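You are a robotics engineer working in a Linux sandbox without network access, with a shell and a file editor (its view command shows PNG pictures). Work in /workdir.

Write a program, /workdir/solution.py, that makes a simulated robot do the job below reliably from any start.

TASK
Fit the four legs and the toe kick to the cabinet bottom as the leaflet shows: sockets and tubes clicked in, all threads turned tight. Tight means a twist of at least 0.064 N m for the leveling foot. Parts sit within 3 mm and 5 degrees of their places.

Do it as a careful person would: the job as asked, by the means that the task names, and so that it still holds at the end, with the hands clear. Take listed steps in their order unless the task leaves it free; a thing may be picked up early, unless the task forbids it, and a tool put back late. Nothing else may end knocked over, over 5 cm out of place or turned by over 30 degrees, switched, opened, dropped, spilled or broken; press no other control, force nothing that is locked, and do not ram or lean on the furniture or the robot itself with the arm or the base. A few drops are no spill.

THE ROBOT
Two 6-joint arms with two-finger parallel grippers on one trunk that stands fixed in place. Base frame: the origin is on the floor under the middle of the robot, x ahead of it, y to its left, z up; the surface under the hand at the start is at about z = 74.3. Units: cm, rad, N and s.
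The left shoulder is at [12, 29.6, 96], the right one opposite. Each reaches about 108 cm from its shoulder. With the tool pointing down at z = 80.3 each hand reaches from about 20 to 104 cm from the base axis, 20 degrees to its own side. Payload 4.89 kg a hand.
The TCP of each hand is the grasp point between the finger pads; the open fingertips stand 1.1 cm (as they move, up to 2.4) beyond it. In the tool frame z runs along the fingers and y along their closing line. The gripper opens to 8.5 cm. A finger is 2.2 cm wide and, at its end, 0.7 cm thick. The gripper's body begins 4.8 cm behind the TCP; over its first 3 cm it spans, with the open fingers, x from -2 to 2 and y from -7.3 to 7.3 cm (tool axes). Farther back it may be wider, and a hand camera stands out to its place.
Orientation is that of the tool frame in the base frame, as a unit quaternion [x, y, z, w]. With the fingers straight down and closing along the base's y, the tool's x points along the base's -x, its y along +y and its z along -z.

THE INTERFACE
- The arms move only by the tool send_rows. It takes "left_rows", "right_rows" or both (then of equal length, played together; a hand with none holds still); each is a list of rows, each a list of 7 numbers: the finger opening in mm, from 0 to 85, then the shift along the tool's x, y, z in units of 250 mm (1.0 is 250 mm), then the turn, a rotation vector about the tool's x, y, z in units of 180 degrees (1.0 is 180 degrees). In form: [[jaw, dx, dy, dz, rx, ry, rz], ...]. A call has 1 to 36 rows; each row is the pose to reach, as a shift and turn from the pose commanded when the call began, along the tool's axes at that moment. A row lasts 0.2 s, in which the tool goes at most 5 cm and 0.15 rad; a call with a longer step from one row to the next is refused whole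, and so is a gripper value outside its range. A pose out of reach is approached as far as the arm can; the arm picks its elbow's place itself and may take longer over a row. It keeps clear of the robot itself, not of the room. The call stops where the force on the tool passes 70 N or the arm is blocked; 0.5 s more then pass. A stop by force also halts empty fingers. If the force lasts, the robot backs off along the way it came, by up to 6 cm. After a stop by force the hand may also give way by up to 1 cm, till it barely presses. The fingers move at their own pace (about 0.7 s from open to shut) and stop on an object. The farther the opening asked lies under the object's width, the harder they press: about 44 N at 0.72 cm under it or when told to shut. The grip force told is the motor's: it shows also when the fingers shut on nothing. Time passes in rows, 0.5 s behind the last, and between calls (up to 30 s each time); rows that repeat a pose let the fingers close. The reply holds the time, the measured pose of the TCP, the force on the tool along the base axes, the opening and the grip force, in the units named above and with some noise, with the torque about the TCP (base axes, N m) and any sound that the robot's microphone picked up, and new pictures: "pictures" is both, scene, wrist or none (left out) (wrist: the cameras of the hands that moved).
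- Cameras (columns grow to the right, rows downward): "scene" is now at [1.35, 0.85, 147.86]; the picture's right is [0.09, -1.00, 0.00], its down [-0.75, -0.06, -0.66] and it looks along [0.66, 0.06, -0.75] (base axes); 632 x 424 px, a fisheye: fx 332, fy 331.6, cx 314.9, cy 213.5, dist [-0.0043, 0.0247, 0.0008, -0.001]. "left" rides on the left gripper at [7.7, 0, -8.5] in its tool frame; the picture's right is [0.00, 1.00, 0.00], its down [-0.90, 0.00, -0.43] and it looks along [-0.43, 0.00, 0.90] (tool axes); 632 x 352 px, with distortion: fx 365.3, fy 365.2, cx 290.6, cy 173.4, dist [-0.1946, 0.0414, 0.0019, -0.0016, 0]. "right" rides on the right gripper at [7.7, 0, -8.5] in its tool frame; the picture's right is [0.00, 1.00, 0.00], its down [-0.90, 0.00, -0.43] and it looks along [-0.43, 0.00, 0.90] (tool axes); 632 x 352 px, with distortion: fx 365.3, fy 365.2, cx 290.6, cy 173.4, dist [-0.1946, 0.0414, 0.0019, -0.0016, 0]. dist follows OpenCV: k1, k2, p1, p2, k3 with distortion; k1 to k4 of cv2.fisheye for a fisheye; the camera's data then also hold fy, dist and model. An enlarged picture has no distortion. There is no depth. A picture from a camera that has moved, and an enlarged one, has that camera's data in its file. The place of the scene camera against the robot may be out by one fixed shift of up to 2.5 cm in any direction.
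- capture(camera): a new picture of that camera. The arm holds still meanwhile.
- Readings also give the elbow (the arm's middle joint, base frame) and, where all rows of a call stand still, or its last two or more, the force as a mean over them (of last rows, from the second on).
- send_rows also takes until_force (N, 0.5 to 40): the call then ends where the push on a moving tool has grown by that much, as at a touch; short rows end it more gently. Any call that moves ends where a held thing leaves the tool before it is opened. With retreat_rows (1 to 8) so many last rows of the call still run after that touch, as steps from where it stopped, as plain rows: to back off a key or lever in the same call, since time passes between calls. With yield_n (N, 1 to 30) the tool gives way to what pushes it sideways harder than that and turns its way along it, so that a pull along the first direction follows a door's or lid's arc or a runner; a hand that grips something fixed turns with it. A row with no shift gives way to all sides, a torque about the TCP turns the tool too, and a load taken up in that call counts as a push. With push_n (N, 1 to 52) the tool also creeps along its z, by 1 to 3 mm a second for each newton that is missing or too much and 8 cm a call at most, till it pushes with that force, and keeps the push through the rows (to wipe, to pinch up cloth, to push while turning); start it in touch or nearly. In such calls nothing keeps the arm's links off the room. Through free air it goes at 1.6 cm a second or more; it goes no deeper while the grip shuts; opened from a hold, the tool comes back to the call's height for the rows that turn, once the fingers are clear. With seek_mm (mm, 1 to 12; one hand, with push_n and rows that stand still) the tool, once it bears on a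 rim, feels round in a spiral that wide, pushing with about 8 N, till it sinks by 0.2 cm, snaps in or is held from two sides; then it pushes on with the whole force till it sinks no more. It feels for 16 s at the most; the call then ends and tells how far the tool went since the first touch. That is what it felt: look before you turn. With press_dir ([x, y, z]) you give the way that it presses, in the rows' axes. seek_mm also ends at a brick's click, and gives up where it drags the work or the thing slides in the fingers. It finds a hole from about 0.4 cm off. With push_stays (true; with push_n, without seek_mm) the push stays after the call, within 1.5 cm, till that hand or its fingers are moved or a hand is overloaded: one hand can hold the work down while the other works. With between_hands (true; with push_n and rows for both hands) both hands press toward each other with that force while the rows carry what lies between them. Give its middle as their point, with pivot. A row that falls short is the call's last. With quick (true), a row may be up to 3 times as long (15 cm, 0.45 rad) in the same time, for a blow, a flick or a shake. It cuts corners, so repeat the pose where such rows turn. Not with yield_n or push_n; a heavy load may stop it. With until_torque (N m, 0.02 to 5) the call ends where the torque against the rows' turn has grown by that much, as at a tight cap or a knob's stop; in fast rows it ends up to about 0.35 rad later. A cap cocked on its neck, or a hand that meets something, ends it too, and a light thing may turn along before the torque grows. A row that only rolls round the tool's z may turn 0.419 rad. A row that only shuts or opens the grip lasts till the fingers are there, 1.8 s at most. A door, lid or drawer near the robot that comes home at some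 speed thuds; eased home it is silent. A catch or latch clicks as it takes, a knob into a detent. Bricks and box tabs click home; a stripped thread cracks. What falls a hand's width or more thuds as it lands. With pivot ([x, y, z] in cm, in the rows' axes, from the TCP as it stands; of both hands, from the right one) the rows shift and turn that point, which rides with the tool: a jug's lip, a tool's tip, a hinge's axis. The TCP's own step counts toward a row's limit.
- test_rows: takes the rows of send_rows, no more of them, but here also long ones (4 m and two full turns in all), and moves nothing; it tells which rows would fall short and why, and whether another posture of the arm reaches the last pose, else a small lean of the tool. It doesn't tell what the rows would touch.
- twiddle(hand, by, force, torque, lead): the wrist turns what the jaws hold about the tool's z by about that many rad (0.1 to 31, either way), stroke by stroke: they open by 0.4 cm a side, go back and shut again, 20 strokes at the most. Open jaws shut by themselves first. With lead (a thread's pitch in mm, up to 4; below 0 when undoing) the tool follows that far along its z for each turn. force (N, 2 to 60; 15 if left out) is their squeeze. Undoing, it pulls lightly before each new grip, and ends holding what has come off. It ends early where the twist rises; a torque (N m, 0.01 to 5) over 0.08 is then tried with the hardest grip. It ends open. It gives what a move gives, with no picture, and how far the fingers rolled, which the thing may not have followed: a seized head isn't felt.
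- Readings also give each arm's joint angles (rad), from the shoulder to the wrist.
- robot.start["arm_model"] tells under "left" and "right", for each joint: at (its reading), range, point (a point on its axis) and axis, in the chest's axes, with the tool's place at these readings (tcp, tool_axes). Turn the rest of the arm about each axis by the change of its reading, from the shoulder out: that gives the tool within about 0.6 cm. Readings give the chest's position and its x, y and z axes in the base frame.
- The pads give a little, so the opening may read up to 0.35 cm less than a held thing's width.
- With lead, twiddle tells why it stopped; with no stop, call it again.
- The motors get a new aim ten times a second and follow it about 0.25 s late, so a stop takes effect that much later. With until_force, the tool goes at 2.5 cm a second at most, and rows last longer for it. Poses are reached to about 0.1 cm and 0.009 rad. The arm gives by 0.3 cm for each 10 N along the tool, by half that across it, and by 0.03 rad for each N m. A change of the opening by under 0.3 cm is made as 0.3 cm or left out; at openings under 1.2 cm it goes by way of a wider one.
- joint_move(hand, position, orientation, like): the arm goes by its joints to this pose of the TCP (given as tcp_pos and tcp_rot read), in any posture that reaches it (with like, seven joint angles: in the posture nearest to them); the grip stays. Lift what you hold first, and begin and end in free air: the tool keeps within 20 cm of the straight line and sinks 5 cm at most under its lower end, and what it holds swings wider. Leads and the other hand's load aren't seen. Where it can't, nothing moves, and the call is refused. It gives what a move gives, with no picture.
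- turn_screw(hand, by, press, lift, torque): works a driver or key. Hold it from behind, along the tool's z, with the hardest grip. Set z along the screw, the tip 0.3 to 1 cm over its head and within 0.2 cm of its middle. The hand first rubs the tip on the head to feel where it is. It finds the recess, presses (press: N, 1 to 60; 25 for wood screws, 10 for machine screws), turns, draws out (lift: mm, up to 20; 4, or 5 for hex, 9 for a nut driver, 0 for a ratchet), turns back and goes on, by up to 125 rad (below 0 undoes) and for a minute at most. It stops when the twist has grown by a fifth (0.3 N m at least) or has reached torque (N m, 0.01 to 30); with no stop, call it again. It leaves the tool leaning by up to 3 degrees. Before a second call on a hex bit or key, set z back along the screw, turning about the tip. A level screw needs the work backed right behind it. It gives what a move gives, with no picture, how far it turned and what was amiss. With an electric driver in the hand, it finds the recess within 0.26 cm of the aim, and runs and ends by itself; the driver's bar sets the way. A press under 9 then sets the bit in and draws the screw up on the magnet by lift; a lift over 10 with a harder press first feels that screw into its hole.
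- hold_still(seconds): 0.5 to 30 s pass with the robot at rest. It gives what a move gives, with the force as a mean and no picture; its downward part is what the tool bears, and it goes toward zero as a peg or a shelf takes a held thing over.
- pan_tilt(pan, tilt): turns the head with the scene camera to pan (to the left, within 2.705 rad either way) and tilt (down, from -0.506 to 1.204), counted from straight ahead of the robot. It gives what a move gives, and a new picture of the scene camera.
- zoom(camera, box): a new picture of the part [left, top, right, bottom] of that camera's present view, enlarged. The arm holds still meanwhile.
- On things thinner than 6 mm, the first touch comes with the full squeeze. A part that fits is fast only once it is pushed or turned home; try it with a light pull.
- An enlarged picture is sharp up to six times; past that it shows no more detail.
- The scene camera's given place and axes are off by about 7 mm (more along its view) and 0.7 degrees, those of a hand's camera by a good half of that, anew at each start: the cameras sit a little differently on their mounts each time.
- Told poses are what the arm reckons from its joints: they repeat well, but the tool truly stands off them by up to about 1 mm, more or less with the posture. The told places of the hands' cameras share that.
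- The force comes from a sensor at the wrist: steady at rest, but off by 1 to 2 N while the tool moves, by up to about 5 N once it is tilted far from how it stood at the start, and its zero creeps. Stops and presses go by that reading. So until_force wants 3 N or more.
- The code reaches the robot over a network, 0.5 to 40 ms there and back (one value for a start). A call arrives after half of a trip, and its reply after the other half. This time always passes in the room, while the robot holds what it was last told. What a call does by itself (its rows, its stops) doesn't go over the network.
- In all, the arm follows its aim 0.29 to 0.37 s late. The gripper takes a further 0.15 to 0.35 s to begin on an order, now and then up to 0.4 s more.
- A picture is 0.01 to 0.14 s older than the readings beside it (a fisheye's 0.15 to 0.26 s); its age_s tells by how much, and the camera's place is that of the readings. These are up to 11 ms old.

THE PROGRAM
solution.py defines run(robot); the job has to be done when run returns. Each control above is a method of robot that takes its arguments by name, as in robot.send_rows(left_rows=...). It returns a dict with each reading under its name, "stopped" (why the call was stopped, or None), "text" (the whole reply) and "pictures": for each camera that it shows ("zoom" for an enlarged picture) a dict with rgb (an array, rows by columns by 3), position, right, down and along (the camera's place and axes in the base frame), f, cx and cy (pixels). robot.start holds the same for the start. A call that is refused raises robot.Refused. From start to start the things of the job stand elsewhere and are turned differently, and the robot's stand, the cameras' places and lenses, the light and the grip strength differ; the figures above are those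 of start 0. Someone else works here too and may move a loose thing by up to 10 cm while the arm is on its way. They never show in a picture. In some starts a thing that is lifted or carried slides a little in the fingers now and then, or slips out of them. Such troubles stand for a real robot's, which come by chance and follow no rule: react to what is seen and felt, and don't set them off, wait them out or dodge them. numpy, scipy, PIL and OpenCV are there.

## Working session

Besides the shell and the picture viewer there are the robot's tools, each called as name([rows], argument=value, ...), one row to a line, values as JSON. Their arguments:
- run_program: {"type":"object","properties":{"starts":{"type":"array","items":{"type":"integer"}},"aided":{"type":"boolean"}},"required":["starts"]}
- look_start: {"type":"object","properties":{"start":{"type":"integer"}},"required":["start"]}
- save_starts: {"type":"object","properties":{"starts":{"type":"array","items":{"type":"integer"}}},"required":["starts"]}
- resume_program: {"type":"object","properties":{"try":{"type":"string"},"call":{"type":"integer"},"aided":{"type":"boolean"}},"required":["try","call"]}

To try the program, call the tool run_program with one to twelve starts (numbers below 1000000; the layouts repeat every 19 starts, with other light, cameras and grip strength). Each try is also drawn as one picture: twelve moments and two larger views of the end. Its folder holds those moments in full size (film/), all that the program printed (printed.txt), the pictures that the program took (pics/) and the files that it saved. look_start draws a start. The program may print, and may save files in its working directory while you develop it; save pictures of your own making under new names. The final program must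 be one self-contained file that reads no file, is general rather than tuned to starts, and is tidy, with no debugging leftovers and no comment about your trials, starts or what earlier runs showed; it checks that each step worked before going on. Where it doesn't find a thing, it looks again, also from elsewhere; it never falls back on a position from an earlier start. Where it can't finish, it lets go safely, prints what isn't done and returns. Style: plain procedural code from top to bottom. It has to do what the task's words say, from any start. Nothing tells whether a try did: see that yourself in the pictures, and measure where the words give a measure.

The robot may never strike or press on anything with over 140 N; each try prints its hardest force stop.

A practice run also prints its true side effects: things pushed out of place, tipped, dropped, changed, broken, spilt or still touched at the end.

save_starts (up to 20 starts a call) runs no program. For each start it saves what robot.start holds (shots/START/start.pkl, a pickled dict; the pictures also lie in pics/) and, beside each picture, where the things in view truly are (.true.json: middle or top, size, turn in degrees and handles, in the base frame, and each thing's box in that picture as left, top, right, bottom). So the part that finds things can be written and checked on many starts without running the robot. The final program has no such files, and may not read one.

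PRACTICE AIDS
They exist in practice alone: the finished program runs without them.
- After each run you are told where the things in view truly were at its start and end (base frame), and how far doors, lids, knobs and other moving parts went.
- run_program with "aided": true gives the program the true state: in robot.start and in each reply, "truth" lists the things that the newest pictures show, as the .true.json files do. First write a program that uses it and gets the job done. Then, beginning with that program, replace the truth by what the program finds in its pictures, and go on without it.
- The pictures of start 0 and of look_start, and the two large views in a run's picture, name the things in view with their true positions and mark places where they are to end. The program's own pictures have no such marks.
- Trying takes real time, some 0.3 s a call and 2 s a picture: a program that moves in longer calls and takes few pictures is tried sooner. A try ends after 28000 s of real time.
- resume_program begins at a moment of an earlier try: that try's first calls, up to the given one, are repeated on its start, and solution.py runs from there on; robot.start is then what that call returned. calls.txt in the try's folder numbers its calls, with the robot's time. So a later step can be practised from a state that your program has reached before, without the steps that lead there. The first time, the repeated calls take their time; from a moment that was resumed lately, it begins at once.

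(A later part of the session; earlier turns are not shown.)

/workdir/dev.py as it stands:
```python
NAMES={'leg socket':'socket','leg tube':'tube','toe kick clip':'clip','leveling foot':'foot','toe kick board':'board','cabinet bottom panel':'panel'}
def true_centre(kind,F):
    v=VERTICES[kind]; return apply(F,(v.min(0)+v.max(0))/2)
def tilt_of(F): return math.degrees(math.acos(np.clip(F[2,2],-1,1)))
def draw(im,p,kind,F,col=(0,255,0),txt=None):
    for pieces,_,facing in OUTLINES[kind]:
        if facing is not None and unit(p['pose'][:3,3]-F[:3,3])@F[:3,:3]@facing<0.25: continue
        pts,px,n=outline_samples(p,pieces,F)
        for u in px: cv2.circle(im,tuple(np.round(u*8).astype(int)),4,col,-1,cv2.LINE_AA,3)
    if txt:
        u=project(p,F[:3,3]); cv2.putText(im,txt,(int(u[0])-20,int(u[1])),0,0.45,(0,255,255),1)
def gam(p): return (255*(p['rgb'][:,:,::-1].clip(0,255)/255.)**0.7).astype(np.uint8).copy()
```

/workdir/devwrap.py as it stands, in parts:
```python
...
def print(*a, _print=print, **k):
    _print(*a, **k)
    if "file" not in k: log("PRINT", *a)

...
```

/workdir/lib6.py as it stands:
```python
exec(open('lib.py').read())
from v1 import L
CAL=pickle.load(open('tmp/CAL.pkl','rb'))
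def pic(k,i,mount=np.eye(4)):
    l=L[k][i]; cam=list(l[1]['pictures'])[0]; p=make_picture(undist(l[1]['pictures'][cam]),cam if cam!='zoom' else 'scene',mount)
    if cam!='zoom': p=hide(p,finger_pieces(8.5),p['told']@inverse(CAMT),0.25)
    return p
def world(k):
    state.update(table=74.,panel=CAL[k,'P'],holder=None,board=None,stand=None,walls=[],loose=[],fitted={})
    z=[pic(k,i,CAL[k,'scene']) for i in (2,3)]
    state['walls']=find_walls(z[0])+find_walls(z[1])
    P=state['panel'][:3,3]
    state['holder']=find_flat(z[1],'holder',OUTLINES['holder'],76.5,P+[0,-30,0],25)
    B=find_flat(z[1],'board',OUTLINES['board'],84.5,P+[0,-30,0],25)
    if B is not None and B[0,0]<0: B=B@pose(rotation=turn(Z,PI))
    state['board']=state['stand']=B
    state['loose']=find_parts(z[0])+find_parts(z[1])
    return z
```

```bash
cd /workdir && cat build.py devwrap.py show.sh x1.py; ls runs
```

```text
import sys,glob,pickle,base64
src=''.join(open(f).read() for f in sorted(glob.glob('src/p*.py')))
if sys.argv[1]!='final':
    src+=open('devwrap.py').read()
if sys.argv[1]=='resume':
    f=open(glob.glob('runs/'+sys.argv[2]+'/states.pkl')[0],'rb'); S=[]
    try:
        while True: S.append(pickle.load(f))
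    except EOFError: pass
    s=[s for s in S if s[0]<=int(sys.argv[3]) and s[1]==(sys.argv[4] if len(sys.argv)>4 else 'install')][-1]
    print('resume at call',s[0],s[1])
    src=src.replace('RESUME = None','RESUME = %r'%base64.b64encode(s[2]).decode())
if len(sys.argv)>5 or sys.argv[1]=='extra': src+=open(sys.argv[-1]).read()
open('solution.py','w').write(src)
compile(src,'solution.py','exec')


# ================================================================ development aids
import pickle, time, base64, traceback, zlib
np.set_printoptions(precision=2, suppress=True, linewidth=200)
DEV = {"calls": 0, "truth": [], "pics": 0, "log": open("dev.txt", "w"), "t0": time.process_time()}
NAMES = {'leg socket': 'socket', 'leg tube': 'tube', 'toe kick clip': 'clip', 'leveling foot': 'foot', 'toe kick board': 'board', 'cabinet bottom panel': 'panel'}

def log(*a):
    print("[%d t%.0f]" % (DEV["calls"], state["reading"]["time_s"]), *a, file=DEV["log"], flush=True)

def print(*a, _print=print, **k):
    _print(*a, **k)
    if "file" not in k: log("PRINT", *a)

def snapshot_state():
    keep = {k: v for k, v in state.items() if k not in ("robot",)}
    keep["reading"] = {k: v for k, v in state["reading"].items() if k != "pictures"}
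    keep["truth"] = DEV["truth"]
    keep["head"] = dict(state["head"], rgb=np.zeros(state["head"]["rgb"].shape, np.uint8))
    return keep

def save_state(tag):
    with open("states.pkl", "ab") as f:
        pickle.dump((DEV["calls"], tag, zlib.compress(pickle.dumps(snapshot_state()))), f)

def wrap(name, before=None, after=None):
    inner = globals()[name]
    def outer(*a, **k):
        if before: before(*a, **k)
        r = inner(*a, **k)
        if after: after(r, *a, **k)
        return r
    globals()[name] = outer

def after_command(r, name, **k):
    DEV["calls"] += 1
    if r.get("truth"): DEV["truth"] = r["truth"]
    extra = [l[:170] for l in r["text"].split("\n") if l and not l.startswith(("left", "right", "chest", "head pan", "time_s"))]
    opts = {x: (v if x != "press_dir" else "") for x, v in k.items() if not x.endswith("_rows")}
    hand = k.get("hand") or ("left" if "left_rows" in k else "right")
    if name in ("send_rows", "twiddle") and (opts or extra or DEV.get("all")):
        log("   ", name, hand[0], opts, np.array(r[hand + "_tcp_pos"]), "F", r[hand + "_ft_force"], "T", r[hand + "_torque"], "w", r[hand + "_width"], [e.replace("; the commanded pose is now the measured one", "") for e in extra])
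wrap("command", after=after_command)

def truth_error(kind, F):
    v = VERTICES[kind]; c = apply(F, (v.min(0) + v.max(0)) / 2 if kind != "panel" else [0, 0, -0.9])
    T = [t for t in DEV["truth"] if NAMES.get(t["name"]) == kind]
    tilt = math.degrees(math.acos(np.clip(F[2, 2], -1, 1)))
    if not T: return "%s tilt%.0f" % (c, tilt)
    t = min(T, key=lambda t: length(c - t["centre"]))
    return "%s err%s tilt%.0f/%s yaw%.1f/%s" % (c, c - t["centre"], tilt, t["tilt"], math.degrees(yaw_of(F)), t["yaw"])

def overlay(picture, items, tag):
    im = (255 * (picture["rgb"][:, :, ::-1].clip(0, 255) / 255.) ** 0.7).astype(np.uint8).copy()
    for outlines, F, text in items:
        for pieces, _, facing in outlines:
            if facing is not None and unit(picture["pose"][:3, 3] - F[:3, 3]) @ F[:3, :3] @ facing < 0.25: continue
            for u in outline_samples(picture, pieces, F)[1]:
                cv2.circle(im, tuple(np.round(u * 8).astype(int)), 4, (0, 255, 0), -1, cv2.LINE_AA, 3)
        if text:
            u = project(picture, F[:3, 3]); cv2.putText(im, text, (int(u[0]) - 20, int(u[1])), 0, 0.45, (0, 255, 255), 1)
    cv2.imwrite("o%04d_%s.jpg" % (DEV["calls"], tag), im)

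def after_find(found, picture):
    overlay(picture, [(OUTLINES[p["kind"]], p["pose"], "%.2f" % p["score"]) for p in found], "parts")
    for p in found:
        if picture["camera"] == "scene" or p["sight"] > 0.8: log("  saw", picture["camera"], p["kind"], "%.2f s%.2f" % (p["score"], p["sight"]), truth_error(p["kind"], p["pose"]))
wrap("find_parts", after=after_find)
wrap("note_parts", before=lambda p: save_state("note"))
wrap("choose", after=lambda plan, *a: log("plan", a, plan.get("hand"), "%.1f" % plan["cost"], "STAGE" if plan.get("stage") is not None else "", middle_of(a[0], plan["part"]["pose"]), plan["part"]["seen by"], "grasp tilt %.2f" % math.acos(np.clip(-plan["grasp"][2, 2], -1, 1)) if "grasp" in plan else ""))
wrap("pick", after=lambda r, hand, *a: log("picked", tool(hand)[:3, 3], "w", reading(hand, "width")))

def before_held(picture):
    save_state("held"); DEV["prior"] = state["held"]["pose"]
def after_held(r, picture):
    h = state["held"]; F = tool(h["hand"]) @ h["pose"]; d = inverse(DEV["prior"]) @ h["pose"]
    log("held", h["kind"], "share %.2f" % share_on_edges(OUTLINES[h["kind"]], F, picture), "moved", d[:3, 3], (rotation_vector(d[:3, :3]) * 57.3).round(1), truth_error(h["kind"], F))
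    DEV["held"] = (picture, OUTLINES[h["kind"]], F)
    overlay(picture, [(OUTLINES[h["kind"]], F, "")], "held")
wrap("measure_held", before_held, after_held)

def after_panel(r, picture, leg):
    log("panel share %.2f" % share_on_edges(assembly_outlines(), state["panel"], picture), "moved", state["panel"][:3, 3] - DEV["P"][:3, 3], "%.4f" % (yaw_of(state["panel"]) - yaw_of(DEV["P"])), truth_error("panel", state["panel"]))
    overlay(picture, [(assembly_outlines(), state["panel"], "")], "panel")
wrap("measure_panel", lambda p, leg: DEV.update(P=state["panel"]), after_panel)
wrap("calibrate", after=lambda r, *a: log("calibrated", r[0][:3, 3], rotation_vector(r[0][:3, :3]) * 100, truth_error("panel", r[1])))
wrap("prepare", after=lambda r: log("prepared: table %.2f" % state["table"], "holder", state["holder"] is not None, "board", state["board"] is not None, "walls", [(w[[0, 4]].mean(0)[:2].round().tolist(), round(w[:, 2].max())) for w in state["walls"]]))
wrap("install", before=lambda kind, leg, *a: (save_state("install"), log("======== install", kind, leg, "cpu %.0f" % (time.process_time() - DEV["t0"]))))
wrap("enter", after=lambda goal, hand, *a: log("entered: off goal", tool(hand)[:3, 3] - goal[:3, 3]))
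wrap("let_go", before=lambda hand: log("let go at", (tool(hand) @ state["held"]["pose"])[:3, 3] - state["panel"][:3, 3]))

RESUME = None
_run = run
def run(robot):
    try:
        if RESUME:
            global prepare, install
            real_install = install
            def prepare():
                state.update(pickle.loads(zlib.decompress(base64.b64decode(RESUME))), reading=robot.start)
            def install(kind, leg, *a):
                if (kind, leg) not in state["fitted"]: real_install(kind, leg, *a)
        _run(robot)
    except BaseException:
        print(traceback.format_exc()[-900:])
    print("END calls", DEV["calls"], "time", state["reading"]["time_s"], "cpu %.0f" % (time.process_time() - DEV["t0"]), "fitted", len(state["fitted"]))
#!/bin/bash
# usage: show.sh run from to
grep -v "  saw\|push_n': \(12\|25\)" runs/$1/dev.txt | sed -e 's/send_rows//' -e "s/stopped in row [0-9]* ([a-z]* hand): //" -e "s/the force on the tool changed by as much as was asked.*/TOUCH/" -e "s/the [a-z]* tool went since the first touch/went/" -e "s/, 'press_dir': ''//" -e "s/it sank and bears again, or is held from two sides/SANK/" -e 's/  */ /g' | awk -v a=$2 -v b=$3 '{n=substr($1,2)+0; if(n>=a&&n<=b) print}' | cut -c1-210

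def fit_board():
    state["held"]=None; state["parked"]={"left":True,"right":True}; state["opening"]={"left":8.5,"right":8.5}
    state["fitted"]["foot",LEGS[3]]=pose([*LEGS[3],7.45]); state["loose"]=[]
    for leg in FRONT_LEGS:
        log("clip", measure_clip("right", leg))
    hand = take_board()
    grasp = inverse(state["held"]["pose"])
    travel(hand, board_seat(3.9, 3) @ grasp, stride=3)
    def height(): return (tool(hand)@state["held"]["pose"])[2,3]-state["panel"][2,3]
    def tell(tag):
        command("capture",camera=hand)
        T={n:[t for t in DEV["truth"] if NAMES.get(t["name"])==n] for n in ("board","panel")}
        log(tag,"height %.2f"%height(), [(t["centre"],t["yaw"],t["tilt"]) for n in T for t in T[n]])
    for dx,dy,da in ((0.12,0,0),(-0.12,0,0),(0,0.45,0),(0.25,0,0),(-0.25,0,0),(0,0,0.02),(0.15,-0.3,-0.015)):
        off=pose([dx,dy,0],turn(Z,da)); log("=====",dx,dy,da)
        go(hand, board_seat(3.9) @ off @ grasp, within=0.05, stride=0.6)
        move(hand, board_seat(-0.3) @ off @ grasp, stride=0.2, until_force=6); tell("down")
        if height()>0.4:
            stand(hand,3,push_n=8,seek_mm=3); tell("seek")
        if height()>0.4:
            move(hand, shifted(tool(hand),-(height()+0.2)*Z), stride=0.2, until_force=8); tell("down2")
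        move(hand, shifted(tool(hand),(3.9-height())*Z), stride=0.3, until_force=10)
        pic=scene_picture(board_seat(6)[:3,3],20)
        F=tool(hand)@state["held"]["pose"]
        G,sh=fit(OUTLINES["board"],F,[pic],[0.3,1,0.5,0.1,1e-3,0.01],tool(hand)[:3,3],0.6)
        log("in hand",sh,(inverse(F)@G)[:3,3],rotation_vector((inverse(F)@G)[:3,:3]), truth_error("board",F))
        before=state["panel"]
        measure_panel(hide(pic,SHAPE["board"],G,0.2),(0,0))
    move(hand, board_seat(-0.3) @ grasp, stride=0.2, until_force=6); let_go(hand)
def install(*a): pass
001_start0
003_start0
004_start2
005_start2
006_start2
007_start2
008_start2
009_start10
009_start14
009_start15
009_start3
009_start4
009_start6
009_start7
009_start9
010_start10
010_start14
010_start15
010_start3
010_start4
010_start6
010_start7
011_start0
012_start0
013_start0
014_start0
```

```bash
cd /workdir && ls runs/014_start0 runs/014_start0/film runs/014_start0/pics | head -90; cat runs/014_start0/dev.txt | cut -c1-230 | head -80; nproc; free -g
```

```text
runs/014_start0:
calls.txt
dev.txt
film
film.png
o0002_panel.jpg
o0004_panel.jpg
o0019_panel.jpg
o0025_panel.jpg
o0033_panel.jpg
o0042_panel.jpg
o0050_panel.jpg
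o0061_panel.jpg
o0070_panel.jpg
pics
printed.txt
solution.py

runs/014_start0/film:
00_1226s.png
01_1226s.png
02_1291s.png
03_1291s.png
04_1291s.png
05_1291s.png
06_1360s.png
07_1360s.png
08_1360s.png
09_1360s.png
10_1369s.png
11_1369s.png

runs/014_start0/pics:
381_right.json
381_right.png
383_right.json
383_right.png
385_right.json
385_right.png
394_right.json
394_right.png
396_right.json
396_right.png
398_zoom.json
398_zoom.png
402_right.json
402_right.png
404_zoom.json
404_zoom.png
411_right.json
411_right.png
413_zoom.json
413_zoom.png
416_right.json
416_right.png
418_right.json
418_right.png
420_right.json
420_right.png
422_zoom.json
422_zoom.png
428_right.json
428_right.png
430_zoom.json
430_zoom.png
435_right.json
435_right.png
437_right.json
437_right.png
439_right.json
439_right.png
441_zoom.json
441_zoom.png
446_right.json
446_right.png
448_right.json
448_right.png
451_zoom.json
451_zoom.png
[2 t1235] panel share 0.56 moved [-0.05  0.02 -0.  ] -0.0068 [70.97  0.78 75.24] err[0.17 0.08 0.04] tilt0/0 yaw-4.2/-94.0
[2 t1235] clip 0.01616972253367853
[4 t1238] panel share 0.60 moved [-0.05  0.   -0.01] 0.0017 [70.92  0.78 75.23] err[0.12 0.08 0.03] tilt0/0 yaw-4.1/-94.0
[4 t1238] clip 0.051289994005089136
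[8 t1250]     send_rows r {'until_force': 7} [ 80.95 -31.42  83.32] F [0.3, -0.2, 1.1] T [0.06, 0.04, -0.01] w 4.02 []
[9 t1252] picked [ 80.96 -31.42  83.32] w 1.21
[12 t1261] ===== 0.12 0 0
[14 t1266]     send_rows r {'until_force': 6} [61.24  1.52 87.75] F [0.4, -0.4, -0.3] T [0.08, 0.07, -0.03] w 1.21 ["stopped in row 9 (right hand): the force on the tool changed by as much as was asked; the commanded pose now lies
[15 t1266] down height 2.82 [([61.7, 1.4, 83.9], -94.0, 0), ([70.8, 0.7, 75.2], -94.0, 0)]
[16 t1274]     send_rows r {'push_n': 8, 'seek_mm': 3} [61.05  1.57 84.91] F [-0.2, -0.3, -0.9] T [0.04, -0.02, -0.03] w 1.21 ['the right tool went since the first touch: [-0.15, 0.03, -2.82]', 'stopped in row 3 (right hand): it s
[17 t1274] seek height -0.02 [([61.5, 1.4, 81.1], -94.0, 0), ([70.8, 0.7, 75.2], -94.0, 0)]
[18 t1277]     send_rows r {'until_force': 10} [61.08  1.57 88.8 ] F [0.4, -0.5, -1.6] T [0.12, 0.06, -0.05] w 1.21 []
[19 t1277] in hand 0.725 [ 0.11 -0.05 -0.08] [-0.  0. -0.] [61.08  1.57 85.  ] err[-0.42  0.17  0.  ] tilt0/0 yaw-4.1/-94.0
[19 t1277] panel share 0.41 moved [ 0.01  0.02 -0.  ] 0.0004 [70.94  0.8  75.23] err[0.14 0.1  0.03] tilt0/0 yaw-4.1/-94.0
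[19 t1277] ===== -0.12 0 0
[21 t1283]     send_rows r {'until_force': 6} [60.97  1.56 85.03] F [0.0, -0.6, -1.1] T [0.14, -0.02, -0.03] w 1.21 []
[22 t1285]     send_rows r {'until_force': 6} [61.01  1.54 84.92] F [-0.5, -0.5, -1.3] T [0.17, -0.07, -0.02] w 1.21 ["stopped in row 3 (right hand): the force on the tool changed by as much as was asked; the commanded pose now li
[23 t1285] down height -0.01 [([61.5, 1.4, 81.1], -94.0, 0), ([70.8, 0.7, 75.2], -94.0, 0)]
[24 t1288]     send_rows r {'until_force': 10} [61.02  1.55 88.82] F [0.3, 0.3, -2.1] T [0.02, 0.04, -0.05] w 1.21 []
[25 t1288] in hand 0.70625 [ 0.05 -0.08 -0.06] [-0.  0. -0.] [61.02  1.55 85.02] err[-0.48  0.15  0.02] tilt0/0 yaw-4.1/-94.0
[25 t1288] panel share 0.40 moved [-0.01 -0.01 -0.  ] 0.0003 [70.93  0.79 75.23] err[0.13 0.09 0.03] tilt0/0 yaw-4.0/-94.0
[25 t1288] ===== 0 0.45 0
[29 t1297]     send_rows r {'until_force': 6} [61.08  1.93 84.91] F [-0.4, -0.1, 0.4] T [0.12, 0.04, -0.13] w 1.21 []
[30 t1298]     send_rows r {'until_force': 6} [61.07  1.9  84.91] F [-0.1, 0.0, -0.4] T [0.06, 0.02, -0.07] w 1.21 ["stopped in row 2 (right hand): the force on the tool changed by as much as was asked; the commanded pose now lies
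[31 t1298] down height -0.02 [([61.5, 1.7, 81.1], -94.0, 0), ([70.8, 0.7, 75.2], -94.0, 0)]
[32 t1302]     send_rows r {'until_force': 10} [61.08  1.89 88.76] F [-0.2, -0.1, -1.7] T [0.07, 0.0, -0.05] w 1.21 []
[33 t1302] in hand 0.70625 [ 0.11 -0.03 -0.06] [ 0.  0. -0.] [61.08  1.88 84.96] err[-0.42  0.18 -0.04] tilt0/0 yaw-3.7/-94.0
[33 t1302] panel share 0.42 moved [ 0.01  0.01 -0.  ] -0.0003 [70.94  0.8  75.23] err[0.14 0.1  0.03] tilt0/0 yaw-4.1/-94.0
[33 t1302] ===== 0.25 0 0
[35 t1305]     send_rows r {'until_force': 6} [61.33  1.53 87.75] F [-0.4, 0.0, -1.0] T [0.1, 0.07, 0.05] w 1.21 ["stopped in row 9 (right hand): the force on the tool changed by as much as was asked; the commanded pose now lies o
[36 t1305] down height 2.82 [([61.7, 1.4, 83.9], -94.0, 0), ([70.8, 0.7, 75.2], -94.0, 0)]
[37 t1313]     send_rows r {'push_n': 8, 'seek_mm': 3} [61.02  1.31 87.18] F [0.0, 0.2, -1.2] T [0.03, 0.0, -0.03] w 1.21 ['the right tool went since the first touch: [-0.29, -0.22, -0.52]', 'stopped in row 3 (right hand): it sank
[38 t1313] seek height 2.25 [([61.5, 1.3, 83.4], -95.0, 3), ([70.8, 0.7, 75.2], -94.0, 0)]
[39 t1314]     send_rows r {'until_force': 8} [61.04  1.26 86.72] F [-0.1, 0.4, 0.1] T [0.14, -0.04, -0.04] w 1.21 ["stopped in row 6 (right hand): the force on the tool changed by as much as was asked; the commanded pose now lies
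[40 t1314] down2 height 1.79 [([61.5, 1.3, 82.9], -95.0, 6), ([70.8, 0.7, 75.2], -94.0, 0)]
[41 t1317]     send_rows r {'until_force': 10} [61.05  1.37 88.73] F [0.8, -0.1, -1.9] T [0.05, 0.11, -0.04] w 1.21 []
[42 t1317] in hand 0.64375 [-0.02  0.39 -0.04] [ 0.07  0.01 -0.  ] [61.08  1.45 84.93] err[-0.42  0.05  0.03] tilt1/5 yaw-4.9/-95.0
[42 t1317] panel share 0.40 moved [ 0.   -0.01 -0.  ] -0.0000 [70.94  0.79 75.23] err[0.14 0.09 0.03] tilt0/0 yaw-4.1/-94.0
[42 t1317] ===== -0.25 0 0
[46 t1325]     send_rows r {'until_force': 6} [60.96  1.48 84.92] F [0.2, 2.0, 2.4] T [-0.4, 0.02, -0.01] w 1.21 []
[47 t1326]     send_rows r {'until_force': 6} [60.94  1.48 84.87] F [-0.4, 0.6, 4.9] T [-0.21, 0.17, -0.04] w 1.21 []
[48 t1326] down height -0.06 [([61.4, 1.3, 81.1], -94.0, 0), ([70.8, 0.7, 75.2], -94.0, 0)]
[49 t1330]     send_rows r {'until_force': 10} [60.89  1.44 88.56] F [0.7, -0.2, -1.6] T [0.08, 0.09, -0.04] w 1.21 []
[50 t1330] in hand 0.6875 [ 0.08  0.   -0.03] [0.01 0.   0.  ] [60.91  1.42 84.76] err[-0.49  0.12 -0.04] tilt0/0 yaw-4.1/-94.0
[50 t1330] panel share 0.40 moved [-0.01  0.01 -0.  ] 0.0000 [70.93  0.8  75.23] err[0.13 0.1  0.03] tilt0/0 yaw-4.1/-94.0
[50 t1330] ===== 0 0 0.02
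[54 t1336]     send_rows r {'until_force': 6} [61.07  1.5  87.64] F [0.1, -0.4, -0.5] T [0.02, 0.04, -0.03] w 1.21 ["stopped in row 9 (right hand): the force on the tool changed by as much as was asked; the commanded pose now lies
[55 t1336] down height 2.71 [([61.5, 1.3, 83.9], -93.0, 0), ([70.8, 0.7, 75.2], -94.0, 0)]
[56 t1339]     send_rows r {'push_n': 8, 'seek_mm': 3} [61.03  1.67 86.65] F [0.5, -0.5, -0.6] T [0.11, 0.02, -0.03] w 1.21 ['the right tool went since the first touch: [-0.07, 0.13, -0.83]', 'stopped in row 3 (right hand): it san
[57 t1339] seek height 1.73 [([61.5, 1.2, 82.9], -94.0, 6), ([70.8, 0.7, 75.2], -94.0, 0)]
[58 t1340]     send_rows r {'until_force': 8} [61.01  1.7  86.61] F [0.2, -0.5, -0.2] T [0.01, 0.0, -0.01] w 1.21 ["stopped in row 4 (right hand): the force on the tool changed by as much as was asked; the commanded pose now lies 
[59 t1340] down2 height 1.69 [([61.5, 1.3, 82.9], -94.0, 6), ([70.8, 0.7, 75.2], -94.0, 0)]
[60 t1343]     send_rows r {'until_force': 10} [61.09  1.66 88.76] F [0.6, -0.6, -1.6] T [0.14, 0.09, -0.03] w 1.21 []
[61 t1343] in hand 0.64375 [ 0.07 -0.37  0.06] [-0.05 -0.    0.  ] [61.12  1.47 84.97] err[-0.48  0.27 -0.13] tilt3/6 yaw-3.6/-94.0
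[61 t1343] panel share 0.43 moved [ 0.03 -0.01 -0.  ] 0.0006 [70.96  0.78 75.23] err[0.16 0.08 0.03] tilt0/0 yaw-4.0/-94.0
[61 t1343] ===== 0.15 -0.3 -0.015
[65 t1349]     send_rows r {'until_force': 6} [61.28  1.12 87.85] F [-1.9, 0.0, -0.8] T [0.14, 0.17, 0.2] w 1.21 ["stopped in row 9 (right hand): the force on the tool changed by as much as was asked; the commanded pose now lies o
[66 t1349] down height 2.92 [([61.7, 1.0, 84.1], -94.0, 0), ([70.8, 0.7, 75.2], -94.0, 0)]
[67 t1356]     send_rows r {'push_n': 8, 'seek_mm': 3} [60.43  1.25 84.84] F [-0.7, 0.0, -0.4] T [0.02, 0.01, 0.0] w 1.21 ['the right tool went since the first touch: [-0.81, 0.07, -2.85]', 'stopped in row 3 (right hand): it sank 
[68 t1356] seek height -0.08 [([61.0, 1.1, 81.1], -92.0, 1), ([70.8, 0.7, 75.2], -94.0, 0)]
[69 t1360]     send_rows r {'until_force': 10} [60.49  1.23 88.78] F [0.4, -0.9, -2.1] T [0.18, 0.04, -0.04] w 1.21 []
[70 t1360] in hand 0.65 [0.09 0.01 0.03] [ 0.01  0.   -0.  ] [60.6   1.17 84.98] err[-0.5   0.17 -0.12] tilt2/1 yaw-2.4/-92.0
[70 t1360] panel share 0.39 moved [-0.02  0.01 -0.  ] -0.0005 [70.94  0.8  75.23] err[0.14 0.1  0.03] tilt0/0 yaw-4.1/-94.0
[71 t1363]     send_rows r {'until_force': 6} [60.65  1.51 86.95] F [-1.9, 0.1, -1.2] T [0.11, 0.12, 0.15] w 1.21 ["stopped in row 13 (right hand): the force on the tool changed by as much as was asked; the commanded pose now lies
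[71 t1363] let go at [-10.17   0.67   2.03]
[73 t1369] PRINT END calls 73 time 1369.2 cpu 2 fitted 14
2
               total        used        free      shared  buff/cache   available
Mem:               3           0           3           0           0           3
Swap:              0           0           0
```

View /workdir/start0/pics/000_scene.png

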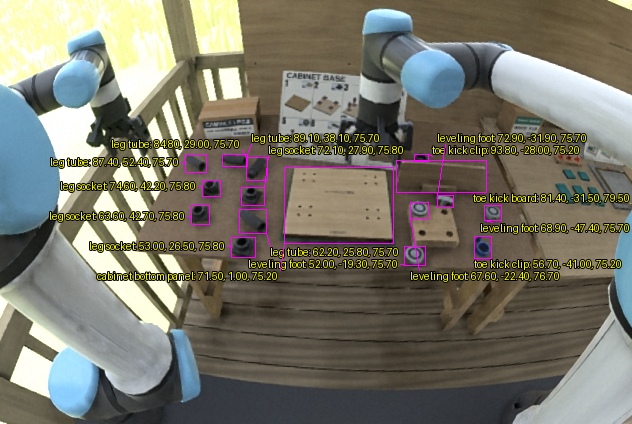

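```bash
cd /workdir && python3 -c "
from PIL import Image
fs=['383_right','402_right','404_zoom','422_zoom']
ims=[Image.open('runs/014_start0/pics/%s.png'%f).convert('RGB') for f in fs]
print([i.size for i in ims])
W=Image.new('RGB',(1264,352+500))
W.paste(ims[0],(0,0));W.paste(ims[1],(632,0));W.paste(ims[2].resize((500,500)),(0,352));W.paste(ims[3].resize((500,500)),(632,352))
W.save('tmp/a.png')"; cat lib.py; cat rep.py; cat t6.py
```

```text
[(632, 352), (632, 352), (632, 632), (632, 632)]
import json,time,sys,pickle,glob,os
for f in sorted(glob.glob('src/p*.py')): exec(compile(open(f).read(),f,'exec'))
exec(open('dev.py').read())
np.set_printoptions(precision=2,suppress=True,linewidth=170)
def undist(p):
    im=p['rgb']
    if p.get('dist') is not None and len(p['dist'])==5:
        K=np.array([[p['f'],0,p['cx']],[0,p['fy'],p['cy']],[0,0,1]]); K2=K.copy(); K2[1,1]=p['f']
        im=cv2.undistort(im,K,np.array(p['dist']),None,K2)
    return dict(p,rgb=im)
def load(f):
    p=json.load(open(f[:-4]+'.json')); p['rgb']=cv2.imread(f)[:,:,::-1].copy(); return undist(p)
CAMT=pose([7.7,0,-8.5],np.array([[0,1,0],[-0.902,0,-0.432],[-0.432,0,0.902]]).T)
exec(open('lib.py').read())
import zlib,re
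def states(run):
    f=open(f'runs/{run}/states.pkl','rb'); S=[]
    try:
        while True: S.append(pickle.load(f))
    except EOFError: pass
    return S
def restore(s):
    state.clear(); state.update(pickle.loads(zlib.decompress(s[2])))
def picture_at(run,n):
    calls=[int(l.split()[0]) for l in open(f'runs/{run}/calls.txt') if l.split()[-1] in ('capture','zoom','pan_tilt')]
    files=sorted((f for f in glob.glob(f'runs/{run}/pics/*.png') if '/000_' not in f),key=lambda f:int(f.split('/')[-1].split('_')[0]))
    f=dict(zip(calls[::-1],files[::-1]))[n]; cam=f.split('_')[-1][:-4]
    if cam=='zoom': return make_picture(load(f),'scene',state['mount']['scene'])
    return hide(make_picture(load(f),cam,state['mount'][cam]),finger_pieces(reading(cam,'width')),tool(cam),0.25)
def nearest_truth(kind,F):
    c=true_centre(kind,F) if kind!='panel' else apply(F,[0,0,-0.9])
    T=[t for t in state.get('truth',[]) if NAMES.get(t['name'])==kind]
    if not T: return c*np.nan,None
    t=min(T,key=lambda t:length(c-t['centre'])); return c-t['centre'],t
exec(open('lib6.py').read())
ims=[]
for k in sorted(L):
    t0=time.time(); z=world(k); P=state['panel'][:3,3]
    print('start',k,'%.1fs'%(time.time()-t0),'holder',state['holder'] is not None and state['holder'][:3,3]-P,'board',state['board'] is not None and state['board'][:3,3]-P)
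    allT=[t for l in L[k] for t in l[1]['truth']]; s=''
    for f in state['loose']:
        c=true_centre(f['kind'],f['pose']); t=min([t for t in allT if NAMES.get(t['name'])==f['kind']],key=lambda t:length(c-t['centre']))
        e=length(c-t['centre']); dt=tilt_of(f['pose'])-t['tilt']
        s+=' %s%.2f'%(f['kind'][0],f['score'])+('' if e<0.7 and abs(dt)<10 else '(e%.1f t%.0f/%d)'%(e,tilt_of(f['pose']),t['tilt']))
    print('  ',s)
    im=gam(z[1])
    for f in state['loose']: draw(im,z[1],f['kind'],f['pose'],txt='%.2f'%f['score'])
    if state['holder'] is not None: draw(im,z[1],'holder',state['holder'],(0,0,255))
    ims.append(im[150:560])
cv2.imwrite('tmp/a.png',np.vstack([np.hstack(ims[i:i+2]) for i in (0,2,4)]))
```

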